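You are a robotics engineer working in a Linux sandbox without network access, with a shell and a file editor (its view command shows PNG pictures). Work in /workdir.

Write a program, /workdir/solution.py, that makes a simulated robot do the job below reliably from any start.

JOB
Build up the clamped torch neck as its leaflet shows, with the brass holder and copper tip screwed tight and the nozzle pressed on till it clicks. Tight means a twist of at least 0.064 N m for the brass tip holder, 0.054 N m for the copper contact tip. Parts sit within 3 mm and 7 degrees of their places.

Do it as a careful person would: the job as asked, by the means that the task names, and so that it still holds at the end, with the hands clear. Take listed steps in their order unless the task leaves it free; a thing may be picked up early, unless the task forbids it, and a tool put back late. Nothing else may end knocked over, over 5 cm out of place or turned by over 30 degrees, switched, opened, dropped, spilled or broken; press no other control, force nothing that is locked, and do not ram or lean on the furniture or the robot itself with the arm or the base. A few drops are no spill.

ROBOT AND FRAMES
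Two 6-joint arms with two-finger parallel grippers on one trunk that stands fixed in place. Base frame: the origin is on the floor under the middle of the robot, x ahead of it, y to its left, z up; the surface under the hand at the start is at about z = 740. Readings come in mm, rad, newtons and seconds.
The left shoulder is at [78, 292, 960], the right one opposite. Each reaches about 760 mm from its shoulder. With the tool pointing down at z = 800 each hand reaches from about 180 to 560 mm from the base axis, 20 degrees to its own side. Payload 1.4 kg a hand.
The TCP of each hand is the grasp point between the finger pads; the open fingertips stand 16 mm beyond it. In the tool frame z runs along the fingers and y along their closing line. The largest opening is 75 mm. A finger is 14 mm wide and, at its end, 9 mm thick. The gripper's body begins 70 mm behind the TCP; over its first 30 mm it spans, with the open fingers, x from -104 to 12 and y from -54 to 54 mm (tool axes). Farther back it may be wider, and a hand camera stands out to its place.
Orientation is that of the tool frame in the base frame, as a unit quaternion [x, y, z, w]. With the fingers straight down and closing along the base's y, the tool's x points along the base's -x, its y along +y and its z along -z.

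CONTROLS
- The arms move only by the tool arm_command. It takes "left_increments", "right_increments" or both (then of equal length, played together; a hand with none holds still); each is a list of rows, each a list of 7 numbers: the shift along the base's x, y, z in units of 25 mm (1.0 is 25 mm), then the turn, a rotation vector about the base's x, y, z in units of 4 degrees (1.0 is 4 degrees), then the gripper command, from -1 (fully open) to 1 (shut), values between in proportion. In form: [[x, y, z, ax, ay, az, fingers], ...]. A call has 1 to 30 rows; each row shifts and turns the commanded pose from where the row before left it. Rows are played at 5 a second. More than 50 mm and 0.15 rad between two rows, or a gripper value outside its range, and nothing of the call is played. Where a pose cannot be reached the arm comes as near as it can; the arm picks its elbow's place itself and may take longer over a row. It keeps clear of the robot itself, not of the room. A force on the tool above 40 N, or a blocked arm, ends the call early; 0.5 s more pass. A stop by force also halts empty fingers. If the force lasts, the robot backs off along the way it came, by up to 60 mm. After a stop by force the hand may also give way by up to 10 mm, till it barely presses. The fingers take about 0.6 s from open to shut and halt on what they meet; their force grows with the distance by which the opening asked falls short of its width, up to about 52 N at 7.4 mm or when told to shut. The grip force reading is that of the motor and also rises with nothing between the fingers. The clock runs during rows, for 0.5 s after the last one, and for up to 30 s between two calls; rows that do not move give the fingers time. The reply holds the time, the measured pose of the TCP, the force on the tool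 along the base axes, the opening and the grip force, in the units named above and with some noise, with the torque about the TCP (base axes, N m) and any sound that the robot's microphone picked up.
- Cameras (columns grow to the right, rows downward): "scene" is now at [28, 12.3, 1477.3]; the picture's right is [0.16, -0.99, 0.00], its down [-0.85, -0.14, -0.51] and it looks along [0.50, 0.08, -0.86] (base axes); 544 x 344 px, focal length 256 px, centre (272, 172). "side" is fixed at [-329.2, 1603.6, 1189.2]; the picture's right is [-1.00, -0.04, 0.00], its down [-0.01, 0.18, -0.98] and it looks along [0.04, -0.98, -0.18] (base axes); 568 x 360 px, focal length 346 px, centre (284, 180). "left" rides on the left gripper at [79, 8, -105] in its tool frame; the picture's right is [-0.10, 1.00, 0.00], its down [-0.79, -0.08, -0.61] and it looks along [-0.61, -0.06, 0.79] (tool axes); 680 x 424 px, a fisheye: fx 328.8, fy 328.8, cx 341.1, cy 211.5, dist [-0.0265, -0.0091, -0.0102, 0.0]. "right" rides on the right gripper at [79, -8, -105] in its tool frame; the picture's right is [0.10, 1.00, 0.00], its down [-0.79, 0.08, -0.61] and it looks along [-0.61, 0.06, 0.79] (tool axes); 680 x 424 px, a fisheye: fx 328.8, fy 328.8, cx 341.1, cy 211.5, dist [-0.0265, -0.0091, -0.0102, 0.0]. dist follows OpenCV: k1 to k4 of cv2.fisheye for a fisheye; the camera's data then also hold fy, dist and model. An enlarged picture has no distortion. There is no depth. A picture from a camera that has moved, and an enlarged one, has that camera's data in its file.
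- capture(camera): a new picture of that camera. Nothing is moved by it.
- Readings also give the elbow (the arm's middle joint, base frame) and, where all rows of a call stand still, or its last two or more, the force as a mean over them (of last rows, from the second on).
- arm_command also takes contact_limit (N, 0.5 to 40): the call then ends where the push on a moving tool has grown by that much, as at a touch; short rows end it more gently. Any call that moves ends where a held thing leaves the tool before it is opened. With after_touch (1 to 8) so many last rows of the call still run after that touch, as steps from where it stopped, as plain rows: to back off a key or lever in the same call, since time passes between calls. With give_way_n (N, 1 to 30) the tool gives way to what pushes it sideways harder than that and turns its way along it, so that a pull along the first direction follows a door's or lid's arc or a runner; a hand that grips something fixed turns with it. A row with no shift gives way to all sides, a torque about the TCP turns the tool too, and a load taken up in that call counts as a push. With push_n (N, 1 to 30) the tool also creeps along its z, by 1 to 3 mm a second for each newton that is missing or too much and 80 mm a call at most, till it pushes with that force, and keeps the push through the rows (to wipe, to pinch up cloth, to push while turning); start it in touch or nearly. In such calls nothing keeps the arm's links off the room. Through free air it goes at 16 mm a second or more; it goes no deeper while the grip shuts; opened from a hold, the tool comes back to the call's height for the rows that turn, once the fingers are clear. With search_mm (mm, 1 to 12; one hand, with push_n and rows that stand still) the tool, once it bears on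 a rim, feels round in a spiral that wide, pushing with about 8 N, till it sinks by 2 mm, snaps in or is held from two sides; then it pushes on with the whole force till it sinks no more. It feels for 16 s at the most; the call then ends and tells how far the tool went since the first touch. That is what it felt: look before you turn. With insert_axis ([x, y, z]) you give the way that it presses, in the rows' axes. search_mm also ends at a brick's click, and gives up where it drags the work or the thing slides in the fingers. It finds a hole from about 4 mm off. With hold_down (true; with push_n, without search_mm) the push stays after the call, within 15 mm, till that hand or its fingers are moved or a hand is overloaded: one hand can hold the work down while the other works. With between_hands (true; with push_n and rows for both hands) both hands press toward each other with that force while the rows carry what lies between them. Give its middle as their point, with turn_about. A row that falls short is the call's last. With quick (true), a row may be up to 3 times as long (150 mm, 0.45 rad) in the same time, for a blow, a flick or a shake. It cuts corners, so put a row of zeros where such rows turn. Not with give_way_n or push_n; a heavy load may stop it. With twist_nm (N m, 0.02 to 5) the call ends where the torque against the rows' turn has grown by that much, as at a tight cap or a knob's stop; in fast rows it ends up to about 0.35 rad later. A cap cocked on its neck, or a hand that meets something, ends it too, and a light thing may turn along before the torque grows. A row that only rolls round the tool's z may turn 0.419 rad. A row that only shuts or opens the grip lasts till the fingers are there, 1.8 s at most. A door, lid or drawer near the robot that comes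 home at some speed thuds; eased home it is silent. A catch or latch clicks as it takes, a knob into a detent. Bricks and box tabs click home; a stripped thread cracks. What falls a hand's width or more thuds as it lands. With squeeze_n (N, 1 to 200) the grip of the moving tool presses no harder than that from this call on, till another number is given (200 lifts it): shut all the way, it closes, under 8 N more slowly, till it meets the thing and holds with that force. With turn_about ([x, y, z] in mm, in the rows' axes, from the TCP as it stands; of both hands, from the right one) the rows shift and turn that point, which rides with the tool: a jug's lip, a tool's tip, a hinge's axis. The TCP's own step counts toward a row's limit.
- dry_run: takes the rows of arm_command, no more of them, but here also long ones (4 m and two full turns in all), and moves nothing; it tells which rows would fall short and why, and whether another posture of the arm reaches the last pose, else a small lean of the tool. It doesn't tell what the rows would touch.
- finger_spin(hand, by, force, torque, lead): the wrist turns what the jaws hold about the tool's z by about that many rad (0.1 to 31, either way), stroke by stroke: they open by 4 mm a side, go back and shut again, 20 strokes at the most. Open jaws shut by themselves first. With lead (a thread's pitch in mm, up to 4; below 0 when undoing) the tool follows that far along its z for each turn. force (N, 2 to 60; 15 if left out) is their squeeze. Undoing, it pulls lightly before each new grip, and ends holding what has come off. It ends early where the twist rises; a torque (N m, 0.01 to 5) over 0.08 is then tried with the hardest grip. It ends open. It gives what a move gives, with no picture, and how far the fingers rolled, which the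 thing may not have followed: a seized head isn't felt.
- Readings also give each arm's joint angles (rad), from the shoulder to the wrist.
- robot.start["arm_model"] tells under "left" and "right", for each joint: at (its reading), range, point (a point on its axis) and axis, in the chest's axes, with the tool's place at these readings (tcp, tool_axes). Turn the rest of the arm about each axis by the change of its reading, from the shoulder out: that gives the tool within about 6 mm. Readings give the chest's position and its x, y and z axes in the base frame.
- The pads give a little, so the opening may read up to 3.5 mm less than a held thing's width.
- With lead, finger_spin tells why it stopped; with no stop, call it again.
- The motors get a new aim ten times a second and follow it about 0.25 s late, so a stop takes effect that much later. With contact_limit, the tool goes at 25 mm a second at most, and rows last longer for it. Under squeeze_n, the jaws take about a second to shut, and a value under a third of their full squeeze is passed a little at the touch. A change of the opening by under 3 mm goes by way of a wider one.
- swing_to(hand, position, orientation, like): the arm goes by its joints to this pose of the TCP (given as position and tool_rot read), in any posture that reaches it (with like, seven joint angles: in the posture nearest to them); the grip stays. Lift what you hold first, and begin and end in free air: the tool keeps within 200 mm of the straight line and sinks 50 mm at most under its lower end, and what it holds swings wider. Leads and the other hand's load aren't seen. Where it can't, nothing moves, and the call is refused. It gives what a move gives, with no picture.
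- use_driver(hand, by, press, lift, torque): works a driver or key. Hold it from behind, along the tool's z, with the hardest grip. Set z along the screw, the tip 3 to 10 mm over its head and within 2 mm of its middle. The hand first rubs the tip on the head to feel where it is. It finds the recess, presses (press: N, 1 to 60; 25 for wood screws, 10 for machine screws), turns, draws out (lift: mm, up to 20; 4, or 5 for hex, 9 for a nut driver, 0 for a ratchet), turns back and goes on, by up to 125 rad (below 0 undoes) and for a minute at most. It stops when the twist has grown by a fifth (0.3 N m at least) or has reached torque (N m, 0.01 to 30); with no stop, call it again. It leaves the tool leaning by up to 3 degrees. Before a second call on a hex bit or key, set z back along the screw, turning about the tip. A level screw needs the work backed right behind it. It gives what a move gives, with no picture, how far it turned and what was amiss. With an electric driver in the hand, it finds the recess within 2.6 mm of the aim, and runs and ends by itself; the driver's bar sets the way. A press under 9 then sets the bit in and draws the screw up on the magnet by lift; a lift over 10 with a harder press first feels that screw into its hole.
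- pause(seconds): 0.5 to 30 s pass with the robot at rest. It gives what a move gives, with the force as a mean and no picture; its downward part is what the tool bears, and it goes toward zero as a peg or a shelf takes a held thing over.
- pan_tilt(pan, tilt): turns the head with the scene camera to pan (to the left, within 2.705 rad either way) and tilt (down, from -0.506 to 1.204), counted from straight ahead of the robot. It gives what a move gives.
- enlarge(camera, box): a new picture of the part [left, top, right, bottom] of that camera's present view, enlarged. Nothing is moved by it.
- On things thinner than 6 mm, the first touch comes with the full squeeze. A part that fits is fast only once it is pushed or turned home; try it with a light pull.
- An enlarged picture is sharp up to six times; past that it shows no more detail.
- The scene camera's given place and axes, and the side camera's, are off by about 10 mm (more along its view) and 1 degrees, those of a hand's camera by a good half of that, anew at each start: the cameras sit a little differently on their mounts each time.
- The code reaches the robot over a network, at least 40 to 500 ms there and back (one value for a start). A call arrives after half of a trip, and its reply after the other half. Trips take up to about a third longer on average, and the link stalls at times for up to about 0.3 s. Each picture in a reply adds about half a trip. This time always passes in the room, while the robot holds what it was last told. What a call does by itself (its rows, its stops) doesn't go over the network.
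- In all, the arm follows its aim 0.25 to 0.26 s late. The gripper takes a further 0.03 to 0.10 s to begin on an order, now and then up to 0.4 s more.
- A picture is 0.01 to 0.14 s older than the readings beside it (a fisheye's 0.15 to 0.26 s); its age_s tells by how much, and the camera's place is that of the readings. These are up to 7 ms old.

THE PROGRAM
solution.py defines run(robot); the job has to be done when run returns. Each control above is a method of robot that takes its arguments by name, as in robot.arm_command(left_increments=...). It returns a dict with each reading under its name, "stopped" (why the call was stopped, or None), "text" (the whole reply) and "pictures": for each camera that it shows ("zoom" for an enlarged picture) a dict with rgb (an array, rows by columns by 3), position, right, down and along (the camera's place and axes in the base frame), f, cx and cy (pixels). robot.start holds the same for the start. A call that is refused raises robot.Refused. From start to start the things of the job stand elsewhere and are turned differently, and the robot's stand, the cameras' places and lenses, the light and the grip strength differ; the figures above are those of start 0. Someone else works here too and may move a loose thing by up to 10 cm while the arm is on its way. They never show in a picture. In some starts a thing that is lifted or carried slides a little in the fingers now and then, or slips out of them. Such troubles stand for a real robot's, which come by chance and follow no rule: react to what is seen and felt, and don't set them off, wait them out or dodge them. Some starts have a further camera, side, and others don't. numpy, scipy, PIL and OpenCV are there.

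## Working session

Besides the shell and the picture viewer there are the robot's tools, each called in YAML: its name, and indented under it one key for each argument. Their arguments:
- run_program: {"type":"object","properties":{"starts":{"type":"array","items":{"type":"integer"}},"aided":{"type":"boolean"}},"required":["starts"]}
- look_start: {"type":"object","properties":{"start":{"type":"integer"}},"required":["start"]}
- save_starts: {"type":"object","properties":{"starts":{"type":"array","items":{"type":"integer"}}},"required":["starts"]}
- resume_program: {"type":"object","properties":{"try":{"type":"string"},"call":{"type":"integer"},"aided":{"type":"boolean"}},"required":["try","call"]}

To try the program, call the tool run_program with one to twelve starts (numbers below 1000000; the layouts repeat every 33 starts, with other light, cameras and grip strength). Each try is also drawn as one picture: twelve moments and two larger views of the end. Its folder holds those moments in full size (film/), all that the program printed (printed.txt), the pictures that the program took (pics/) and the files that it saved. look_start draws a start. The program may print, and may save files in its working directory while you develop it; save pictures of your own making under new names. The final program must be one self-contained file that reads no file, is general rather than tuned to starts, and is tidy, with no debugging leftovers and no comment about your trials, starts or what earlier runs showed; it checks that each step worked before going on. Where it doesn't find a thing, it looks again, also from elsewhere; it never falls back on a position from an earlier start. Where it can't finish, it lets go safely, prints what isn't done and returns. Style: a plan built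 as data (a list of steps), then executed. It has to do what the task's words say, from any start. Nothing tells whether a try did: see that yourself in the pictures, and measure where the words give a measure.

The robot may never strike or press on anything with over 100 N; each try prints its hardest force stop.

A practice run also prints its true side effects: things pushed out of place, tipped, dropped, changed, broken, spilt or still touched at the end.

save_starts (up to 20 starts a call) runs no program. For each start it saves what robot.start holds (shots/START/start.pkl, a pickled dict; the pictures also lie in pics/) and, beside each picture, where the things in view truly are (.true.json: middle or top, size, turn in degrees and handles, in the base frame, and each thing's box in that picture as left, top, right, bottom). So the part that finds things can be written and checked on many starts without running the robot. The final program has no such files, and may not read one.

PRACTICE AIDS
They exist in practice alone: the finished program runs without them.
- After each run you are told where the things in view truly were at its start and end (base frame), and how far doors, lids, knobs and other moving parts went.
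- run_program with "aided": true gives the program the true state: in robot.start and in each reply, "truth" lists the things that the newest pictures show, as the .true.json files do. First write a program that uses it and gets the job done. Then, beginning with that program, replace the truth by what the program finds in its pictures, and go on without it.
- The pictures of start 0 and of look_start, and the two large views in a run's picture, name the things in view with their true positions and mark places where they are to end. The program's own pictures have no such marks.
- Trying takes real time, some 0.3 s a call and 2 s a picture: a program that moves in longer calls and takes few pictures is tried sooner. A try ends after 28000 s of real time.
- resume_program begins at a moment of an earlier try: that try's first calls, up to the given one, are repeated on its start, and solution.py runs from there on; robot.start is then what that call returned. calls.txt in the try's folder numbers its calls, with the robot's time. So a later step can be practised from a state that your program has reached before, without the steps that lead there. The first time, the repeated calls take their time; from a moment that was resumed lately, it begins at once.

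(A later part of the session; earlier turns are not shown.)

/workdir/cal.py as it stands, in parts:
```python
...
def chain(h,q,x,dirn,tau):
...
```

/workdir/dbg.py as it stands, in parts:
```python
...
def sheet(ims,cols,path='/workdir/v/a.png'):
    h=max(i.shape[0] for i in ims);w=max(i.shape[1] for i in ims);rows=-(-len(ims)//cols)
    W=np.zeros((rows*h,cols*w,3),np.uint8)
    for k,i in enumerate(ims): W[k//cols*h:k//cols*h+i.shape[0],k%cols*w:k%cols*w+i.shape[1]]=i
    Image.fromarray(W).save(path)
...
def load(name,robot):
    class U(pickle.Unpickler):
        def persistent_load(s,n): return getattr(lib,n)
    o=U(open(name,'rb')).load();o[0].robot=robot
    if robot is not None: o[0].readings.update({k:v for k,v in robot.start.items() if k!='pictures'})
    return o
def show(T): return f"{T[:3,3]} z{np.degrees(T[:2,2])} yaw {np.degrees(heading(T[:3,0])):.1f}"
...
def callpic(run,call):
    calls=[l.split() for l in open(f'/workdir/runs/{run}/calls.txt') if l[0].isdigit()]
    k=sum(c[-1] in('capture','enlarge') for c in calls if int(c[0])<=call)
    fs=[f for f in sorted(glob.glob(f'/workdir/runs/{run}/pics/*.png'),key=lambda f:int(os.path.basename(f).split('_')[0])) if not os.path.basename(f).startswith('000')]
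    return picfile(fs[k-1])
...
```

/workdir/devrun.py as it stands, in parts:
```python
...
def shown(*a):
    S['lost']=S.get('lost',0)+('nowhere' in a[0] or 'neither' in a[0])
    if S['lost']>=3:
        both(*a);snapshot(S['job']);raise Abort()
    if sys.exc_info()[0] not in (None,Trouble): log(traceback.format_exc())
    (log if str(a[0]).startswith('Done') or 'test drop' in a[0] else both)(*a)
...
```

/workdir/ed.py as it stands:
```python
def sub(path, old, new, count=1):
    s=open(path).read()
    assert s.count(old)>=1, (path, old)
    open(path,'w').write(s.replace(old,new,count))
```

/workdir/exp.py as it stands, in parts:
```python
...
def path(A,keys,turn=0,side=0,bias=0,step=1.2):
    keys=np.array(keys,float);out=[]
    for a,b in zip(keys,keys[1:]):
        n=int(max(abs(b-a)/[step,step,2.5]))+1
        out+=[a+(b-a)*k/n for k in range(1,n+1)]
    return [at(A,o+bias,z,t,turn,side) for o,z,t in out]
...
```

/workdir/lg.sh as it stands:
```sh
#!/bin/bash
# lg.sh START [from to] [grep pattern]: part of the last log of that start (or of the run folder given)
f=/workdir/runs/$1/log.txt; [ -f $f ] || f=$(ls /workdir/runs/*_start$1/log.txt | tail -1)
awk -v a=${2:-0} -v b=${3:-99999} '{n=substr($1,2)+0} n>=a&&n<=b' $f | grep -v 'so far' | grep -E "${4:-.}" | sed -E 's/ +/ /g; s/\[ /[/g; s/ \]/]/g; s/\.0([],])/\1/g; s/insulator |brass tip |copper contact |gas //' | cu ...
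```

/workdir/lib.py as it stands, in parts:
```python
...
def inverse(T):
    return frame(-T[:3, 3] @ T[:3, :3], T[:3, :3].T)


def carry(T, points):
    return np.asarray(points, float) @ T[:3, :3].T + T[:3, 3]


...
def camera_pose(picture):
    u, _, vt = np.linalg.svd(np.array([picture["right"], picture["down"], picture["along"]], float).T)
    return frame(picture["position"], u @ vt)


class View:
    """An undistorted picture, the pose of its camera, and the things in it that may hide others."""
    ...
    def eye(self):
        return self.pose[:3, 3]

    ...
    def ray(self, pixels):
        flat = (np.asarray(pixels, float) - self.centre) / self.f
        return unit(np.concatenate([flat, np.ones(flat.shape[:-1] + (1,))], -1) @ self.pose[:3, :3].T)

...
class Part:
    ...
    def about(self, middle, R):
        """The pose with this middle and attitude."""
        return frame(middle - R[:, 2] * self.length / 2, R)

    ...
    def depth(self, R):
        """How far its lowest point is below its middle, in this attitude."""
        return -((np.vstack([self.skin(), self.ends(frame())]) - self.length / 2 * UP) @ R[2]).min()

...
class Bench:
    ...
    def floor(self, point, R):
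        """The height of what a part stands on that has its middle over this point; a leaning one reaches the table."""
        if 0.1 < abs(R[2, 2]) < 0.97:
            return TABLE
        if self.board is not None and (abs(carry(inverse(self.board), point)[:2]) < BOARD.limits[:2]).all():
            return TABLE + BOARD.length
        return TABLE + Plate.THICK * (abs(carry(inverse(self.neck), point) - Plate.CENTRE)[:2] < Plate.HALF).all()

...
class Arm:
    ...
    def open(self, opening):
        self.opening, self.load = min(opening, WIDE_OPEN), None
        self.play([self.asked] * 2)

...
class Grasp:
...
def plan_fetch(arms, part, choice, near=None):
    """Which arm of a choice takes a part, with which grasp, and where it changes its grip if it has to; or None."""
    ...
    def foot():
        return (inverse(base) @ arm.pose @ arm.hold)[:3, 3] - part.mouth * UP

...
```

run_program:
  starts: [32,101,107,111,115,122,130,138,146,151,159,165]
  aided: false

```text
start 32: the program ran to its end; ended at 755 s after 524 calls; force stops 0; side effects: none; picture: runs/051_start32/film.png
truly, at the start (base frame, mm): insulator ring middle [381.0, 153.0, 746.0], turned -130.0 degrees; gas diffuser middle [490.0, -133.0, 752.0], turned -23.0 degrees; brass tip holder middle [412.0, -51.0, 765.0], turned -110.0 degrees; copper contact tip middle [487.0, -56.0, 757.0], turned 16.0 degrees; conical nozzle middle [491.0, 83.0, 778.0], turned -17.0 degrees; blue peg board middle [389.0, -50.0, 753.0], turned -104.0 degrees; yellow control lead middle [407.0, -320.0, 745.0]; yellow plug middle [523.0, -290.0, 749.0], turned -90.0 degrees; yellow plug middle [523.0, -350.0, 749.0], turned -90.0 degrees; black power lead middle [408.0, -455.0,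 746.0]
truly, at the end (base frame, mm): insulator ring middle [556.0, 25.0, 861.0], turned -160.0 degrees; gas diffuser middle [556.0, 25.0, 895.0], turned 19.0 degrees; brass tip holder middle [556.0, 25.0, 896.0], turned -120.0 degrees; copper contact tip middle [556.0, 25.0, 918.0], turned -13.0 degrees; conical nozzle middle [555.0, 25.0, 905.0], turned -45.0 degrees
Done: raise the arms out of the head's view
Done: find the neck and the parts
Done: slide the insulator ring over the neck
Done: set the brass tip holder on the stud
Done: screw the brass tip holder tight
Done: slide the gas diffuser over the holder
Done: set the copper contact tip in the holder
The copper contact tip resists a twist of 0.102 N m.
Done: screw the copper contact tip tight
Done: slide the nozzle over the tip
Done: press the nozzle on till it clicks
Done: take the hands away

start 101: the program ran to its end; ended at 974 s after 523 calls; force stops 0; side effects: none; picture: runs/051_start101/film.png
truly, at the start (base frame, mm): insulator ring middle [322.0, 7.0, 746.0], turned 49.0 degrees; gas diffuser middle [448.0, -128.0, 752.0], turned -61.0 degrees; brass tip holder middle [483.0, -89.0, 753.0], turned -92.0 degrees; copper contact tip middle [322.0, 208.0, 757.0], turned 84.0 degrees; conical nozzle middle [470.0, 28.0, 778.0], turned 122.0 degrees; blue peg board middle [404.0, 39.0, 753.0], turned -90.0 degrees; yellow control lead middle [407.0, -270.0, 745.0]; yellow plug middle [523.0, -240.0, 749.0], turned -90.0 degrees; yellow plug middle [523.0, -300.0, 749.0], turned -90.0 degrees; black power lead middle [408.0, -405.0, 746.0]; black plug middle [523.0, -375.0, 751.0], turned -90.0 degrees
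truly, at the end (base frame, mm): insulator ring middle [556.0, 75.0, 861.0], turned 114.0 degrees; gas diffuser middle [555.0, 75.0, 895.0], turned -84.0 degrees; brass tip holder middle [556.0, 75.0, 896.0], turned -115.0 degrees; copper contact tip middle [556.0, 75.0, 918.0], turned 134.0 degrees; conical nozzle middle [555.0, 75.0, 905.0], turned 98.0 degrees
Done: raise the arms out of the head's view
Done: find the neck and the parts
Done: slide the insulator ring over the neck
Done: set the brass tip holder on the stud
Done: screw the brass tip holder tight
Done: slide the gas diffuser over the holder
Done: set the copper contact tip in the holder
The copper contact tip resists a twist of 0.140 N m.
Done: screw the copper contact tip tight
Done: slide the nozzle over the tip
Done: press the nozzle on till it clicks
Done: take the hands away

start 107: the program ran to its end; ended at 934 s after 576 calls; force stops 0; side effects: none; picture: runs/051_start107/film.png
truly, at the start (base frame, mm): insulator ring middle [401.0, 63.0, 753.0], turned 15.0 degrees; gas diffuser middle [371.0, 44.0, 750.0], turned -130.0 degrees; brass tip holder middle [563.0, 71.0, 753.0], turned -97.0 degrees; copper contact tip middle [291.0, -100.0, 757.0], turned 93.0 degrees; conical nozzle middle [373.0, 113.0, 778.0], turned 114.0 degrees; yellow plug middle [271.0, -257.0, 749.0], turned -135.0 degrees; yellow control lead middle [168.0, -196.0, 745.0]; yellow plug middle [229.0, -299.0, 749.0], turned -135.0 degrees; blue peg board middle [453.0, 71.0, 753.0], turned -128.0 degrees; black plug middle [176.0, -352.0, 751.0], turned -135.0 degrees; black power lead middle [73.0, -292.0, 746.0]; leaflet middle [647.0, -212.0, 873.0], turned -116.0 degrees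; black plug middle [133.0, -395.0, 751.0], turned -135.0 degrees
truly, at the end (base frame, mm): insulator ring middle [517.0, -58.0, 861.0], turned -172.0 degrees; gas diffuser middle [518.0, -57.0, 895.0], turned -151.0 degrees; brass tip holder middle [517.0, -57.0, 896.0], turned -92.0 degrees; copper contact tip middle [517.0, -57.0, 918.0], turned 31.0 degrees; conical nozzle middle [518.0, -56.0, 905.0], turned 114.0 degrees
Done: raise the arms out of the head's view
Done: find the neck and the parts
Trouble: the insulator ring lies badly in the fingers.
Done: slide the insulator ring over the neck
Done: set the brass tip holder on the stud
Done: screw the brass tip holder tight
Done: slide the gas diffuser over the holder
Done: set the copper contact tip in the holder
The copper contact tip resists a twist of 0.161 N m.
Done: screw the copper contact tip tight
Done: slide the nozzle over the tip
Done: press the nozzle on till it clicks
Done: take the hands away

start 111: the program ran to its end; ended at 1292 s after 926 calls; force stops 0; side effects: none; picture: runs/051_start111/film.png
truly, at the start (base frame, mm): insulator ring middle [578.0, 41.0, 746.0], turned -51.0 degrees; gas diffuser middle [465.0, -35.0, 752.0], turned -115.0 degrees; brass tip holder middle [336.0, -61.0, 746.0], turned -132.0 degrees; copper contact tip middle [418.0, 0.0, 757.0], turned -154.0 degrees; conical nozzle middle [313.0, 69.0, 778.0], turned -87.0 degrees; yellow plug middle [271.0, -257.0, 749.0], turned -135.0 degrees; blue peg board middle [375.0, 37.0, 753.0], turned -136.0 degrees; yellow control lead middle [168.0, -196.0, 745.0]; yellow plug middle [229.0, -299.0, 749.0], turned -135.0 degrees; black plug middle [176.0, -352.0, 751.0],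 turned -135.0 degrees; leaflet middle [617.0, -199.0, 873.0], turned -140.0 degrees
truly, at the end (base frame, mm): insulator ring middle [517.0, -57.0, 861.0], turned -15.0 degrees; gas diffuser middle [516.0, -58.0, 895.0], turned -71.0 degrees; brass tip holder middle [517.0, -57.0, 896.0], turned -151.0 degrees; copper contact tip middle [517.0, -57.0, 918.0], turned -127.0 degrees; conical nozzle middle [516.0, -58.0, 905.0], turned -119.0 degrees
Done: raise the arms out of the head's view
Done: find the neck and the parts
Done: slide the insulator ring over the neck
Trouble: the brass tip holder lies badly in the fingers.
Trouble: the brass tip holder is not between the fingers.
Trouble: the left arm stopped short: stopped in row 3 (left hand): the held thing left the tool; the commanded pose is now the measured one.
Trouble: the brass tip holder is not between the fingers.
Trouble: the left arm stopped short: stopped in row 4 (left hand): the held thing left the tool; the commanded pose is now the measured one.
Trouble: the left arm stopped short: stopped in row 3 (left hand): the held thing left the tool; the commanded pose is now the measured one.
Trouble: the brass tip holder is not between the fingers.
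Trouble: the brass tip holder is not where it was.
Done: set the brass tip holder on the stud
Done: screw the brass tip holder tight
Done: slide the gas diffuser over the holder
Done: set the copper contact tip in the holder
The copper contact tip resists a twist of 0.162 N m.
Done: screw the copper contact tip tight
Done: slide the nozzle over the tip
Done: press the nozzle on till it clicks
Done: take the hands away

start 115: the program ran to its end; ended at 847 s after 594 calls; force stops 0; side effects: none; picture: runs/051_start115/film.png
truly, at the start (base frame, mm): insulator ring middle [262.0, 278.0, 746.0], turned 15.0 degrees; gas diffuser middle [332.0, 432.0, 752.0], turned 55.0 degrees; brass tip holder middle [389.0, 335.0, 753.0], turned -73.0 degrees; copper contact tip middle [192.0, 368.0, 757.0], turned -77.0 degrees; conical nozzle middle [361.0, 288.0, 790.0], turned 16.0 degrees; blue peg board middle [319.0, 326.0, 753.0], turned -45.0 degrees; black power lead middle [645.0, 2.0, 746.0]; leaflet middle [636.0, 615.0, 873.0], turned -42.0 degrees; yellow control lead middle [549.0, 97.0, 745.0]
truly, at the end (base frame, mm): insulator ring middle [410.0, 446.0, 861.0], turned -23.0 degrees; gas diffuser middle [411.0, 446.0, 895.0], turned -33.0 degrees; brass tip holder middle [411.0, 446.0, 896.0], turned -7.0 degrees; copper contact tip middle [411.0, 446.0, 918.0], turned -40.0 degrees; conical nozzle middle [411.0, 446.0, 906.0], turned -4.0 degrees
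Done: raise the arms out of the head's view
Done: find the neck and the parts
Trouble: the insulator ring is not where it was.
Done: slide the insulator ring over the neck
Done: set the brass tip holder on the stud
Done: screw the brass tip holder tight
Done: slide the gas diffuser over the holder
Done: set the copper contact tip in the holder
The copper contact tip resists a twist of 0.113 N m.
Done: screw the copper contact tip tight
Done: slide the nozzle over the tip
Done: press the nozzle on till it clicks
Done: take the hands away

start 122: the program ran to its end; ended at 821 s after 563 calls; force stops 0; side effects: none; picture: runs/051_start122/film.png
truly, at the start (base frame, mm): insulator ring middle [644.0, 81.0, 746.0], turned -5.0 degrees; gas diffuser middle [439.0, 108.0, 752.0], turned -23.0 degrees; brass tip holder middle [516.0, 182.0, 753.0], turned 63.0 degrees; copper contact tip middle [374.0, -130.0, 757.0], turned 6.0 degrees; conical nozzle middle [361.0, 30.0, 778.0], turned -121.0 degrees; yellow control lead middle [238.0, -196.0, 745.0]; yellow plug middle [342.0, -257.0, 749.0], turned -135.0 degrees; yellow plug middle [299.0, -299.0, 749.0], turned -135.0 degrees; blue peg board middle [467.0, 35.0, 753.0], turned -135.0 degrees; black power lead middle [143.0, -292.0, 746.0]; black plug middle [246.0, -352.0, 751.0], turned -135.0 degrees; black plug middle [204.0, -395.0, 751.0], turned -135.0 degrees
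truly, at the end (base frame, mm): insulator ring middle [588.0, -58.0, 861.0], turned 19.0 degrees; gas diffuser middle [588.0, -57.0, 895.0], turned -1.0 degrees; brass tip holder middle [588.0, -57.0, 896.0], turned -3.0 degrees; copper contact tip middle [588.0, -57.0, 918.0], turned 72.0 degrees; conical nozzle middle [589.0, -57.0, 905.0], turned -131.0 degrees
Done: raise the arms out of the head's view
Done: find the neck and the parts
Done: slide the insulator ring over the neck
Done: set the brass tip holder on the stud
Done: screw the brass tip holder tight
Done: slide the gas diffuser over the holder
Done: set the copper contact tip in the holder
The copper contact tip resists a twist of 0.174 N m.
Done: screw the copper contact tip tight
Done: slide the nozzle over the tip
Done: press the nozzle on till it clicks
Done: take the hands away

start 130: the program ran to its end; ended at 794 s after 537 calls; force stops 0; side effects: none; picture: runs/051_start130/film.png
truly, at the start (base frame, mm): insulator ring middle [459.0, 54.0, 746.0], turned -14.0 degrees; gas diffuser middle [347.0, 173.0, 749.0], turned -45.0 degrees; brass tip holder middle [256.0, 178.0, 753.0], turned -7.0 degrees; copper contact tip middle [306.0, 183.0, 757.0], turned 64.0 degrees; conical nozzle middle [474.0, 240.0, 778.0], turned -1.0 degrees; blue peg board middle [355.0, 252.0, 753.0], turned -44.0 degrees; black power lead middle [681.0, -104.0, 746.0]; yellow control lead middle [585.0, -9.0, 745.0]; leaflet middle [605.0, 452.0, 873.0], turned -29.0 degrees
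truly, at the end (base frame, mm): insulator ring middle [447.0, 340.0, 861.0], turned -7.0 degrees; gas diffuser middle [445.0, 340.0, 895.0], turned 77.0 degrees; brass tip holder middle [446.0, 340.0, 896.0], turned 97.0 degrees; copper contact tip middle [446.0, 340.0, 918.0], turned 162.0 degrees; conical nozzle middle [445.0, 340.0, 905.0], turned -23.0 degrees
Done: raise the arms out of the head's view
Done: find the neck and the parts
Done: slide the insulator ring over the neck
Done: set the brass tip holder on the stud
Done: screw the brass tip holder tight
Done: slide the gas diffuser over the holder
Done: set the copper contact tip in the holder
The copper contact tip resists a twist of 0.143 N m.
Done: screw the copper contact tip tight
Done: slide the nozzle over the tip
Done: press the nozzle on till it clicks
Done: take the hands away

start 138: the program ran to its end; ended at 880 s after 608 calls; force stops 0; side effects: none; picture: runs/051_start138/film.png
truly, at the start (base frame, mm): insulator ring middle [357.0, -151.0, 754.0], turned -169.0 degrees; gas diffuser middle [309.0, 69.0, 752.0], turned -8.0 degrees; brass tip holder middle [424.0, 60.0, 753.0], turned -175.0 degrees; copper contact tip middle [339.0, -254.0, 757.0], turned 88.0 degrees; conical nozzle middle [284.0, 152.0, 778.0], turned -40.0 degrees; blue peg board middle [368.0, 16.0, 753.0], turned -92.0 degrees; yellow control lead middle [357.0, -320.0, 745.0]; yellow plug middle [473.0, -290.0, 749.0], turned -90.0 degrees; yellow plug middle [473.0, -350.0, 749.0], turned -90.0 degrees
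truly, at the end (base frame, mm): insulator ring middle [507.0, 25.0, 861.0], turned 89.0 degrees; gas diffuser middle [506.0, 25.0, 895.0], turned -33.0 degrees; brass tip holder middle [506.0, 25.0, 896.0], turned -175.0 degrees; copper contact tip middle [506.0, 25.0, 918.0], turned 132.0 degrees; conical nozzle middle [506.0, 26.0, 905.0], turned 14.0 degrees
Done: raise the arms out of the head's view
Done: find the neck and the parts
Trouble: the insulator ring is not where it was.
Done: slide the insulator ring over the neck
Done: set the brass tip holder on the stud
Done: screw the brass tip holder tight
Done: slide the gas diffuser over the holder
Done: set the copper contact tip in the holder
The copper contact tip resists a twist of 0.138 N m.
Done: screw the copper contact tip tight
Done: slide the nozzle over the tip
Done: press the nozzle on till it clicks
Done: take the hands away

start 146: the program ran to its end; ended at 2617 s after 1472 calls; force stops 0; side effects: none; picture: runs/051_start146/film.png
truly, at the start (base frame, mm): insulator ring middle [575.0, 217.0, 746.0], turned 26.0 degrees; gas diffuser middle [311.0, -51.0, 752.0], turned 0.0 degrees; brass tip holder middle [498.0, -65.0, 753.0], turned 174.0 degrees; copper contact tip middle [494.0, 187.0, 757.0], turned 40.0 degrees; conical nozzle middle [379.0, 82.0, 778.0], turned 75.0 degrees; yellow control lead middle [238.0, -196.0, 745.0]; yellow plug middle [342.0, -257.0, 749.0], turned -135.0 degrees; yellow plug middle [299.0, -299.0, 749.0], turned -135.0 degrees; black power lead middle [143.0, -292.0, 746.0]; blue peg board middle [467.0, 35.0, 753.0], turned -135.0 degrees; black plug middle [246.0, -352.0, 751.0], turned -135.0 degrees; black plug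 middle [204.0, -395.0, 751.0], turned -135.0 degrees
truly, at the end (base frame, mm): insulator ring middle [677.0, -19.0, 746.0], turned -28.0 degrees; gas diffuser middle [311.0, -51.0, 752.0], turned 0.0 degrees; brass tip holder middle [498.0, -65.0, 753.0], turned 174.0 degrees; copper contact tip middle [494.0, 187.0, 757.0], turned 40.0 degrees; conical nozzle middle [379.0, 82.0, 778.0], turned 75.0 degrees
Done: raise the arms out of the head's view
Done: find the neck and the parts
Trouble: the insulator ring is not where it was.
Trouble: no good grip has been found on the insulator ring.
Trouble: no good grip has been found on the insulator ring.
Trouble: no good grip has been found on the insulator ring.
Trouble: no good grip has been found on the insulator ring.
Trouble: no good grip has been found on the insulator ring.
Trouble: no good grip has been found on the insulator ring.
Trouble: no good grip has been found on the insulator ring.
Trouble: no good grip has been found on the insulator ring.
Trouble: no good grip has been found on the insulator ring.
Not done: slide the insulator ring over the neck; set the brass tip holder on the stud; screw the brass tip holder tight; slide the gas diffuser over the holder; set the copper contact tip in the holder; screw the copper contact tip tight; slide the nozzle over the tip; press the nozzle on till it clicks; take the hands away

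start 151: the program ran to its end; ended at 764 s after 533 calls; force stops 0; side effects: none; picture: runs/051_start151/film.png
truly, at the start (base frame, mm): insulator ring middle [364.0, 28.0, 746.0], turned 31.0 degrees; gas diffuser middle [410.0, -143.0, 752.0], turned 83.0 degrees; brass tip holder middle [553.0, 55.0, 753.0], turned -130.0 degrees; copper contact tip middle [452.0, 124.0, 757.0], turned -41.0 degrees; conical nozzle middle [519.0, 123.0, 790.0], turned 97.0 degrees; yellow control lead middle [238.0, -196.0, 745.0]; yellow plug middle [342.0, -257.0, 749.0], turned -135.0 degrees; yellow plug middle [299.0, -299.0, 749.0], turned -135.0 degrees; blue peg board middle [467.0, 35.0, 753.0], turned -135.0 degrees; black power lead middle [143.0, -292.0, 746.0]; black plug middle [246.0, -352.0, 751.0], turned -135.0 degrees; black plug middle [204.0, -395.0, 751.0], turned -135.0 degrees
truly, at the end (base frame, mm): insulator ring middle [588.0, -57.0, 861.0], turned 11.0 degrees; gas diffuser middle [588.0, -57.0, 895.0], turned 152.0 degrees; brass tip holder middle [588.0, -57.0, 896.0], turned -125.0 degrees; copper contact tip middle [588.0, -57.0, 918.0], turned -15.0 degrees; conical nozzle middle [588.0, -57.0, 905.0], turned 92.0 degrees
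Done: raise the arms out of the head's view
Done: find the neck and the parts
Done: slide the insulator ring over the neck
Done: set the brass tip holder on the stud
Done: screw the brass tip holder tight
Done: slide the gas diffuser over the holder
Done: set the copper contact tip in the holder
The copper contact tip resists a twist of 0.123 N m.
Done: screw the copper contact tip tight
Done: slide the nozzle over the tip
Done: press the nozzle on till it clicks
Done: take the hands away

start 159: the program ran to its end; ended at 752 s after 524 calls; force stops 0; side effects: none; picture: runs/051_start159/film.png
truly, at the start (base frame, mm): insulator ring middle [431.0, 106.0, 746.0], turned 102.0 degrees; gas diffuser middle [605.0, 96.0, 752.0], turned 159.0 degrees; brass tip holder middle [431.0, -128.0, 753.0], turned 20.0 degrees; copper contact tip middle [479.0, -55.0, 757.0], turned -1.0 degrees; conical nozzle middle [496.0, 139.0, 778.0], turned 105.0 degrees; black plug middle [204.0, -395.0, 751.0], turned -135.0 degrees; black plug middle [246.0, -352.0, 751.0], turned -135.0 degrees; red plug middle [151.0, -448.0, 748.0], turned -135.0 degrees; yellow plug middle [299.0, -299.0, 749.0], turned -135.0 degrees; black power lead middle [143.0, -292.0, 746.0]; yellow plug middle [342.0, -257.0, 749.0], turned -135.0 degrees; blue peg board middle [467.0, 35.0, 753.0], turned -135.0 degrees; yellow control lead middle [238.0, -196.0, 745.0]
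truly, at the end (base frame, mm): insulator ring middle [588.0, -57.0, 861.0], turned 130.0 degrees; gas diffuser middle [588.0, -57.0, 895.0], turned 140.0 degrees; brass tip holder middle [588.0, -57.0, 896.0], turned 57.0 degrees; copper contact tip middle [588.0, -57.0, 918.0], turned 26.0 degrees; conical nozzle middle [587.0, -57.0, 905.0], turned 102.0 degrees
Done: raise the arms out of the head's view
Done: find the neck and the parts
Done: slide the insulator ring over the neck
Done: set the brass tip holder on the stud
Done: screw the brass tip holder tight
Done: slide the gas diffuser over the holder
Done: set the copper contact tip in the holder
The copper contact tip resists a twist of 0.154 N m.
Done: screw the copper contact tip tight
Done: slide the nozzle over the tip
Done: press the nozzle on till it clicks
Done: take the hands away

start 165: the program ran to its end; ended at 891 s after 526 calls; force stops 0; side effects: none; picture: runs/051_start165/film.png
truly, at the start (base frame, mm): insulator ring middle [408.0, 93.0, 746.0], turned -136.0 degrees; gas diffuser middle [459.0, 75.0, 752.0], turned -45.0 degrees; brass tip holder middle [443.0, -22.0, 765.0], turned -133.0 degrees; copper contact tip middle [357.0, -93.0, 757.0], turned 73.0 degrees; conical nozzle middle [393.0, 172.0, 778.0], turned 147.0 degrees; yellow control lead middle [407.0, -370.0, 745.0]; blue peg board middle [421.0, -129.0, 753.0], turned -94.0 degrees; yellow plug middle [523.0, -340.0, 749.0], turned -90.0 degrees; black power lead middle [408.0, -505.0, 746.0]; yellow plug middle [523.0, -400.0, 749.0], turned -90.0 degrees; black plug middle [523.0, -475.0, 751.0], turned -90.0 degrees; black plug middle [523.0, -535.0, 751.0], turned -90.0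 degrees
truly, at the end (base frame, mm): insulator ring middle [557.0, -25.0, 861.0], turned -106.0 degrees; gas diffuser middle [555.0, -25.0, 895.0], turned -16.0 degrees; brass tip holder middle [556.0, -25.0, 896.0], turned -62.0 degrees; copper contact tip middle [556.0, -25.0, 918.0], turned 73.0 degrees; conical nozzle middle [555.0, -26.0, 905.0], turned 163.0 degrees
Done: raise the arms out of the head's view
Done: find the neck and the parts
Done: slide the insulator ring over the neck
Done: set the brass tip holder on the stud
Done: screw the brass tip holder tight
Done: slide the gas diffuser over the holder
Done: set the copper contact tip in the holder
The copper contact tip resists a twist of 0.174 N m.
Done: screw the copper contact tip tight
Done: slide the nozzle over the tip
Done: press the nozzle on till it clicks
Done: take the hands away
```

View /workdir/runs/051_start146/film.png

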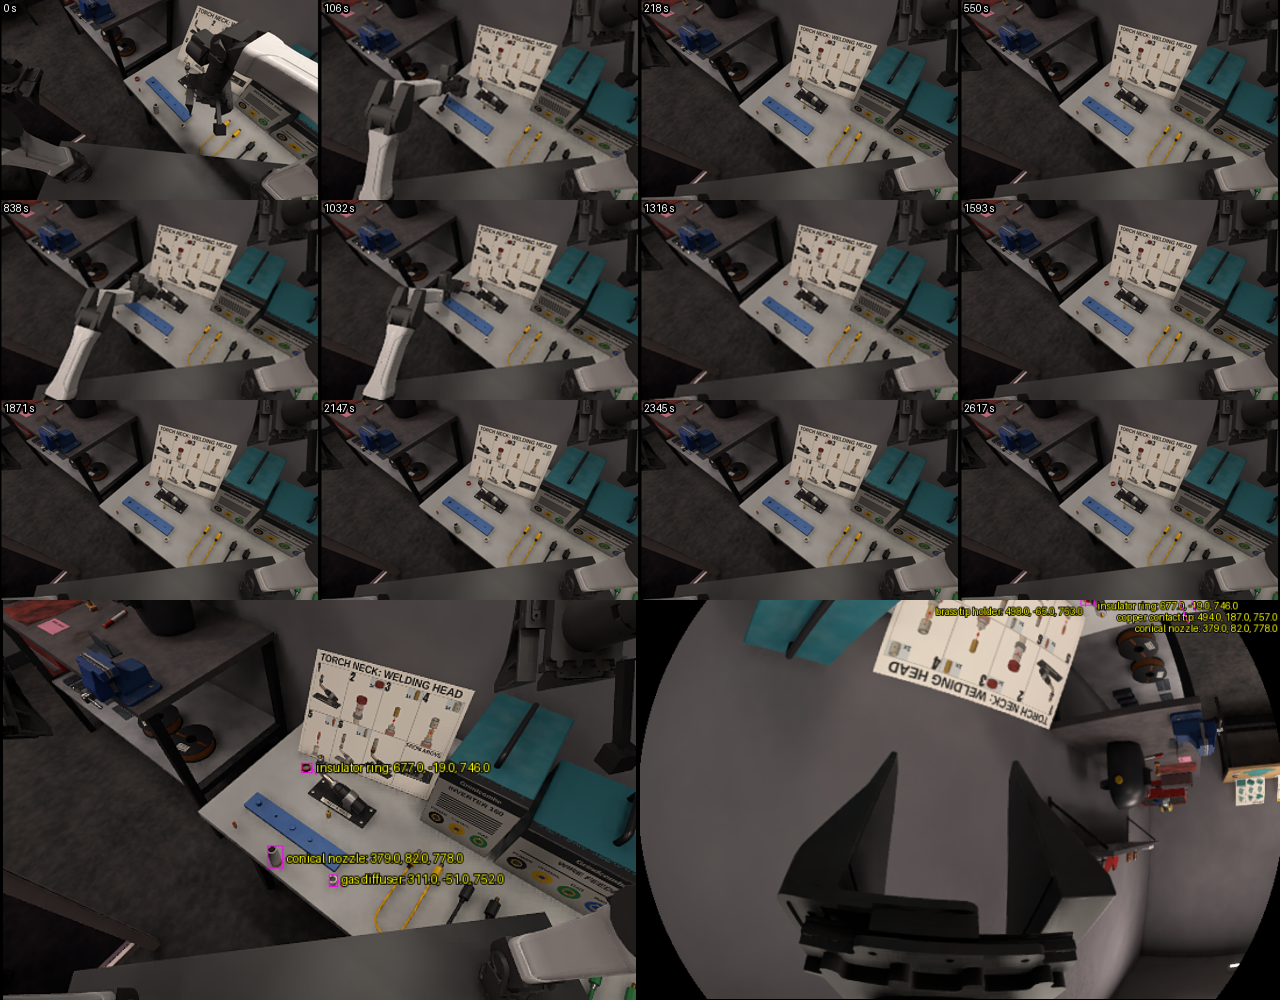

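```bash
cd /workdir
cp dev.sol solution.py; cat dev.sol; ls runs/051_start146/pics | wc -l; head -120 runs/051_start146/calls.txt | tail -75 | awk '{printf "%s:%s ", $1,$NF}'
```

```text
import sys; sys.path.insert(0,'/workdir')
import devrun
def run(robot): devrun.run(robot)
1686
46:enlarge 47:dry_run 48:arm_command 49:pause 50:enlarge 51:dry_run 52:arm_command 53:pause 54:enlarge 55:arm_command 56:arm_command 57:pause 58:enlarge 59:arm_command 60:arm_command 61:arm_command 62:arm_command 63:arm_command 64:arm_command 65:arm_command 66:pause 67:enlarge 68:dry_run 69:arm_command 70:pause 71:enlarge 72:arm_command 73:arm_command 74:arm_command 75:arm_command 76:arm_command 77:arm_command 78:arm_command 79:arm_command 80:arm_command 81:arm_command 82:arm_command 83:arm_command 84:arm_command 85:arm_command 86:arm_command 87:arm_command 88:arm_command 89:dry_run 90:arm_command 91:dry_run 92:arm_command 93:dry_run 94:arm_command 95:pause 96:enlarge 97:enlarge 98:dry_run 99:arm_command 100:pause 101:enlarge 102:enlarge 103:dry_run 104:arm_command 105:pause 106:enlarge 107:enlarge 108:dry_run 109:arm_command 110:pause 111:enlarge 112:enlarge 113:dry_run 114:arm_command 115:pause 116:enlarge 117:enlarge 118:dry_run 119:arm_command 120:pause 
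```

```bash
cd /workdir; python - <<'EOF'
from ed import sub
sub('devrun.py',"('nowhere' in a[0] or 'neither' in a[0])","('nowhere' in a[0] or 'neither' in a[0])+1.5*('no good grip' in a[0])")
EOF
cat > short.sol <<'EOF'
import sys,os; sys.path.insert(0,'/workdir')
import devrun
def run(robot):
    n=int(os.getcwd().split('start')[-1])
    devrun.run(robot,steps=[0,1,2] if n==146 else [0,1,2,3])
EOF
cp short.sol solution.py
```

```text
(no output)
```

run_program:
  starts: [146,111]
  aided: true

```text
start 146: the program ran to its end; ended at 249 s after 166 calls; force stops 0; side effects: none; picture: runs/052_start146/film.png
truly, at the start (base frame, mm): insulator ring middle [575.0, 217.0, 746.0], turned 26.0 degrees; gas diffuser middle [311.0, -51.0, 752.0], turned 0.0 degrees; brass tip holder middle [498.0, -65.0, 753.0], turned 174.0 degrees; copper contact tip middle [494.0, 187.0, 757.0], turned 40.0 degrees; conical nozzle middle [379.0, 82.0, 778.0], turned 75.0 degrees; yellow control lead middle [238.0, -196.0, 745.0]; yellow plug middle [342.0, -257.0, 749.0], turned -135.0 degrees; yellow plug middle [299.0, -299.0, 749.0], turned -135.0 degrees; black power lead middle [143.0, -292.0, 746.0]; blue peg board middle [467.0, 35.0, 753.0], turned -135.0 degrees; black plug middle [246.0, -352.0, 751.0], turned -135.0 degrees; black plug middle [204.0, -395.0, 751.0], turned -135.0 degrees
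truly, at the end (base frame, mm): insulator ring middle [588.0, -57.0, 861.0], turned -11.0 degrees; gas diffuser middle [311.0, -51.0, 752.0], turned 0.0 degrees; brass tip holder middle [498.0, -65.0, 753.0], turned 174.0 degrees; copper contact tip middle [494.0, 187.0, 757.0], turned 40.0 degrees; conical nozzle middle [379.0, 82.0, 778.0], turned 75.0 degrees; blue peg board middle [467.0, 35.0, 753.0], turned -135.0 degrees; leaflet middle [708.0, -227.0, 873.0], turned -125.0 degrees; yellow plug middle [342.0, -257.0, 749.0], turned -135.0 degrees; yellow plug middle [299.0, -299.0, 749.0], turned -135.0 degrees; yellow control lead middle [238.0, -196.0, 745.0]; black plug middle [246.0, -352.0, 751.0], turned -135.0 degrees
ALL DONE real 206 s, 166 calls

start 111: the program ran to its end; ended at 263 s after 195 calls; force stops 0; side effects: none; picture: runs/052_start111/film.png
truly, at the start (base frame, mm): insulator ring middle [578.0, 41.0, 746.0], turned -51.0 degrees; gas diffuser middle [465.0, -35.0, 752.0], turned -115.0 degrees; brass tip holder middle [336.0, -61.0, 746.0], turned -132.0 degrees; copper contact tip middle [418.0, 0.0, 757.0], turned -154.0 degrees; conical nozzle middle [313.0, 69.0, 778.0], turned -87.0 degrees; yellow plug middle [271.0, -257.0, 749.0], turned -135.0 degrees; blue peg board middle [375.0, 37.0, 753.0], turned -136.0 degrees; yellow control lead middle [168.0, -196.0, 745.0]; yellow plug middle [229.0, -299.0, 749.0], turned -135.0 degrees; black plug middle [176.0, -352.0, 751.0], turned -135.0 degrees; leaflet middle [617.0, -199.0, 873.0], turned -140.0 degrees
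truly, at the end (base frame, mm): insulator ring middle [517.0, -57.0, 861.0], turned -15.0 degrees; gas diffuser middle [465.0, -35.0, 752.0], turned -115.0 degrees; brass tip holder middle [517.0, -57.0, 896.0], turned 84.0 degrees; copper contact tip middle [418.0, 0.0, 757.0], turned -154.0 degrees; conical nozzle middle [313.0, 69.0, 778.0], turned -87.0 degrees; blue peg board middle [375.0, 35.0, 753.0], turned -136.0 degrees; leaflet middle [617.0, -199.0, 873.0], turned -140.0 degrees; yellow plug middle [271.0, -257.0, 749.0], turned -135.0 degrees; yellow control lead middle [168.0, -196.0, 745.0]; yellow plug middle [229.0, -299.0, 749.0], turned -135.0 degrees
ALL DONE real 247 s, 195 calls
```

```bash
cd /workdir; ./lg.sh 052_start146 0 200 'plan|Trouble|settled|touched|shut|loose|found insu' | head -30; echo; ./lg.sh 052_start111 100 200 'plan|Trouble|settled|touched|shut|loose|held' | head -30; cat > pm.py <<'EOF'
"""pm.py RUN from to [cols]: the hand pictures of a run's calls, small."""
from dbg import *
import sys
run=sys.argv[1];lo,hi=int(sys.argv[2]),int(sys.argv[3])
calls=[l.split() for l in open(f'runs/{run}/calls.txt') if l[0].isdigit()]
fs=[f for f in sorted(glob.glob(f'runs/{run}/pics/*.png'),key=lambda f:int(os.path.basename(f).split('_')[0])) if not os.path.basename(f).startswith('000')]
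pc=[c for c in calls if c[-1] in('capture','enlarge')];ims=[]
for c,f in zip(pc,fs):
    if lo<=int(c[0])<=hi:
        p=json.load(open(f[:-4]+'.json'))
        if p['position'][2]>1400: continue
        im=Image.open(f).convert('RGB').rotate(180);im.thumbnail((226,226));im=np.array(im)
        cv2.putText(im,'%s %s'%(c[0],np.round(p['position']).astype(int)),(2,12),0,.4,(255,255,0));ims.append(im)
print(len(ims));sheet(ims[:48],8)
EOF
python pm.py 051_start146 46 420
```

```text
[21 13s] found ring (array([567.09, 225.12, 745.88]), 1) ([575, 217, 746], 26, 0, [740, 752])
[21 13s] plan ring l c1 l45 lo1 o14 p8 [560.33 225.18 757.4] z[40.17 -0.21] yaw -179.8 None at [-204. 186. -137.]
[54 78s] see ring loose [10.21 -6.58 -1.95 0.38 -0.27 -0.] 0.82 374 | rel [-2.8 268.84 -145.07] gap 43.3 ([575, 217, 746], 26, 0, [740, 752])
[54 78s] plan ring l c1 l45 lo1 o14 p8 [560.24 225.12 757.46] z[40.51 -0.03] yaw 180.0 RELAY [586.92 41.61 740.] z[0. 0.] yaw -30.0 at [-204. 186. -137.]
[58 86s] see ring loose [-0.21 0.26 -0.38 0.13 0.08 -0.] 0.82 372 | rel [-13.17 275.71 -143.38] gap 43.3 ([575, 217, 746], 26, 0, [740, 752])
[61 90s] settled [0.55 0.64 0.19] F [-1.8 -0.5 2.4]
[62 92s] shut gap 27.4 57.2 miss [0.33 0.23 0.31] F [-0.6 -0.9 0.4]
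[71 106s] settled [-0.41 0.15 0.38] F [0.7 0.3 0.4]
[84 120s] touched [3.45 -1.79 -0.62] F [2. -1.9 -0.2]
[87 124s] plan ring r c8 l38 lo1 o14 p8 [581.33 40.11 758.12] z[34.07 9.13] yaw -165.0 None at [-60. 70. -137.]
[130 198s] see ring loose [1.59 1.1 -2.33 0.09 -0.04 -0.] 0.82 390 | rel [8.46 93.04 -145.33] gap 43.1 ([595, 35, 746], -4, 0, [740, 752])
[130 198s] plan ring r c22 l38 lo2 o14 p6 [581.9 38.71 759.32] z[30.55 17.64] yaw -150.0 None at [-60. 70. -137.]
[134 204s] see ring loose [-1.04 1.39 -0.33 0.15 -0.12 -0.] 0.86 374 | rel [5.83 93.33 -143.33] gap 43.1 ([595, 35, 746], -4, 0, [740, 752])
[137 208s] settled [-0.1 0.12 -0.08] F [-1.8 -1.6 1.]
[138 210s] shut gap 27.4 58.0 miss [0.23 1.33 0.18] F [-2.7 -2.2 0.3]

[101 136s] plan holder l c6 l105 lo9 o14 p12 [334.81 -63.34 757.7] z[10.68 -10.53] yaw 136.5 RELAY [333.76 -103.06 746.] z[57.3 0.] yaw 132.2 at [-125. -131. -137.]
[105 148s] see holder loose [-3.43 2.21 0.84 0.79 0.06 0.16] 0.87 201 | rel [-175.42 -7.41 -136.18] gap 28.5 ([336, -61, 746], -132, 90, [737, 755])
[105 148s] plan holder l c6 l105 lo9 o14 p12 [334.79 -63.41 757.77] z[10.77 -10.2] yaw 136.6 RELAY [333.76 -103.06 746.] z[57.3 0.] yaw 132.2 at [-125. -131. -137.]
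[109 155s] see holder loose [0.09 -0.3 -0.18 0.01 -0.08 0.05] 0.89 228 | rel [-190.76 7.99 -137.18] gap 28.5 ([336, -61, 746], -132, 90, [737, 755])
[112 160s] settled [0.31 -0.07 -0.28] F [-1.8 1.2 1.2]
[117 165s] touched [0.08 -0.31 -0.69] F [-0.1 -0.4 5.1]
[118 166s] shut gap 12.4 53.5 miss [0.59 -0.37 1.29] F [-2.6 2.8 4.2]
[121 169s] see holder held [-0.18 0.22 -0.69 0.33 0.26 -0.01] 0.85 231 | rel [-190.79 8.64 -104.85] gap 12.4 ([335, -60, 778], -132, 90, [769, 787])
[125 174s] see holder held [0.03 -0.13 0.02 -0.1 -0.18 -0.02] 0.93 231 | rel [-182.3 -39.7 -100.9] gap 12.4 ([353, -99, 781], -89, 90, [772, 790])
[128 178s] settled [0.3 -0.43 -0.05] F [-0.7 2.2 0.4]
[139 188s] touched [-0.15 0. 0.5] F [-1. -0.3 2.1]
[142 192s] plan holder l c12 l68 lo9 o14 p15 [338.28 -103.06 757.21] z[21.46 0.] yaw -0.0 None at [-90. -150. -137.]
[147 202s] see holder loose [4.34 -0.29 6.38 1.4 0.61 0.05] 0.80 306 | rel [-179.11 -39.64 -130.62] gap 27.7 ([352, -99, 746], -89, 90, [737, 755])
[147 202s] plan holder l c12 l68 lo9 o14 p15 [338.28 -103.06 757.21] z[21.46 0.02] yaw 0.1 None at [-90. -150. -137.]
[151 208s] see holder loose [-0.13 0.81 -4.21 -0.72 0.17 0.01] 0.79 306 | rel [-157.57 -38.53 -141.21] gap 27.7 ([352, -99, 746], -89, 90, [737, 755])
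[154 212s] settled [-0.04 0.57 -0.07] F [-0.8 -0.3 0.6]
[158 216s] touched [1.7 1.17 0.08] F [-0.7 -1.7 2.4]
[159 218s] shut gap 12.5 54.2 miss [1.63 0.79 0.96] F [-0.1 -1.7 2.3]
[162 221s] see holder held [-0.35 -0.32 0.06 -1.4 0.69 0.07] 0.73 237 | rel [-156.73 -38.15 -104.53] gap 12.5 ([351, -99, 778], -88, 91, [768, 787])
[168 232s] see holder held [-0.26 0.17 -0.08 0.07 0.29 -0.31] 0.93 237 | rel [-1.66 -0.35 28.67] gap 12.5 ([517, -59, 925], 84, 180, [912, 938])
[172 236s] see holder held [-0.06 0.05 -0.02 0.04 0.06 0.05] 0.92 237 | rel [-0.26 -0.14 16.16] gap 12.5 ([518, -59, 912], 84, 180, [899, 925])
[177 240s] see holder held [-0.03 0.02 -0. -0.01 0.04 0.] 0.92 237 | rel [-2.79 2.3 11.92] gap 12.5 ([516, -57, 908], 84, 180, [895, 921])
[184 250s] see holder held [-0.07 0.03 0.01 0.19 0.3 -0.02] 0.91 237 | rel [-1.93 3.17 13.9] gap 12.5 ([516, -56, 910], 84, 180, [897, 923])
[189 257s] see holder held [0.05 -0.06 -0.07 -0.12 -0.1 -0.04] 0.83 188 | rel [-1.04 0.93 0.75] gap 12.5 ([518, -58, 898], 84, 180, [885, 911])
28
```

View /workdir/v/a.png

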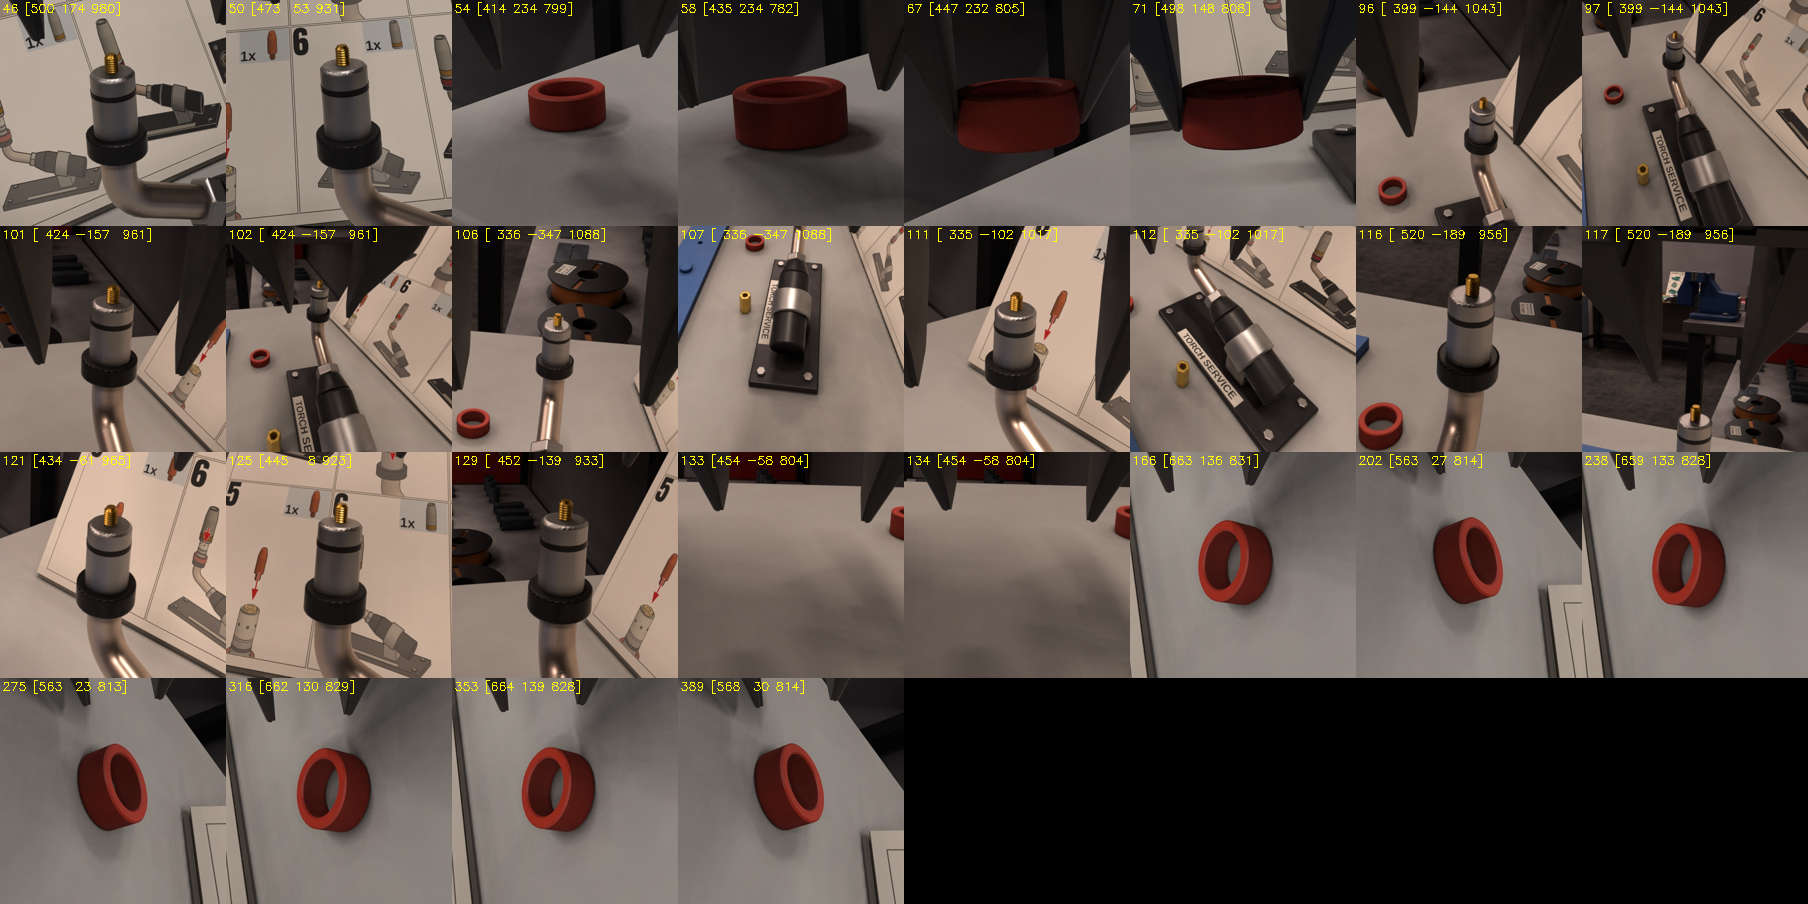

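```bash
cd /workdir; cat > t33.py <<'EOF'
"""Map of where a resting part can be fetched: . direct, r relay, p push, # nothing"""
from dbg import *
import sys,time
link,job,n=load(sys.argv[1],None);b=job.bench;part=b.parts[int(sys.argv[2])]
print([(a.side,a.calibrated) for a in job.arms],b.top)
for p in b.parts: p.letdowns=[];p.tried=[]
for a in job.arms: a.shift=np.zeros(3)
part.mounted=False
for x,y in eval(sys.argv[3]):
    m=carry(b.neck,[x,y,0]);R=np.eye(3);m[2]=b.floor(m,R)+part.depth(R);part.pose=part.about(m,R);t=time.time()
    r=plan_fetch(job.arms,part,job.arms)
    print((x,y),m.round(),[round(np.hypot(*(m-a.chain.shoulder)[:2])) for a in job.arms],r and (r[0].side,round(r[1].cost),show(r[1].hand),r[2] and carry(inverse(b.neck),r[2].foot[:3,3]).round()),'%.0fs'%(time.time()-t),flush=True)
EOF
python t33.py runs/050_start14/step3.pkl 0 "[(-60,70),(-39,141),(-10,130),(20,120),(36,90),(-30,190),(10,190)]"; python - <<'EOF'
from dbg import *
for c in (166,202,238,275):
    p=callpic('051_start146',c);T=camera_pose(p);print(c,T[:3,3],T[:3,3]+T[:3,2]*(746-T[2,3])/T[2,2],p['f'],p['cx'],p['cy'])
    v=View(p,T);red=np.argwhere((p['rgb'][...,0]>1.8*p['rgb'][...,1].astype(float)+10)).mean(0)[::-1];d=v.ray(red);print('   ring',v.eye+d*(746-v.eye[2])/d[2])
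EOF
```

```text
[('right', True), ('left', True)] [591.25 -51.29 883.  ]
(-60, 70) [596.  41. 746.] [636, 596] ('right', 17, '[591.44  37.87 758.12] z[30.55 17.64] yaw -150.0', None) 1s
(-39, 141) [661.  77. 746.] [709, 641] None 7s
(-10, 130) [674.  49. 746.] [707, 663] None 8s
(20, 120) [689.  21. 746.] [706, 688] None 9s
(36, 90) [680. -11. 746.] [684, 693] None 9s
(-30, 190) [701. 107. 746.] [759, 670] None 9s
(10, 190) [730.  79. 746.] [770, 706] None 9s
166 [662.8 135.7 831.1] [644.53   0.56 746.  ] 1262.0 478.0 702.4
   ring [677.45  42.22 746.  ]
202 [563.   26.6 814.4] [692.71  73.07 746.  ] 1186.3 349.1 748.2
   ring [663.82  26.93 746.  ]
238 [659.1 132.6 828.5] [640.79   1.38 746.  ] 1235.4 455.7 705.5
   ring [675.5   39.98 746.  ]
275 [563.3  23.  813.1] [691.61  68.02 746.  ] 1184.5 347.0 730.6
   ring [663.33  24.09 746.  ]
```

```bash
cd /workdir; python pm.py 051_start111 100 560; grep -n -i "stopped" runs/051_start111/calls.txt | head
```

```text
55
```

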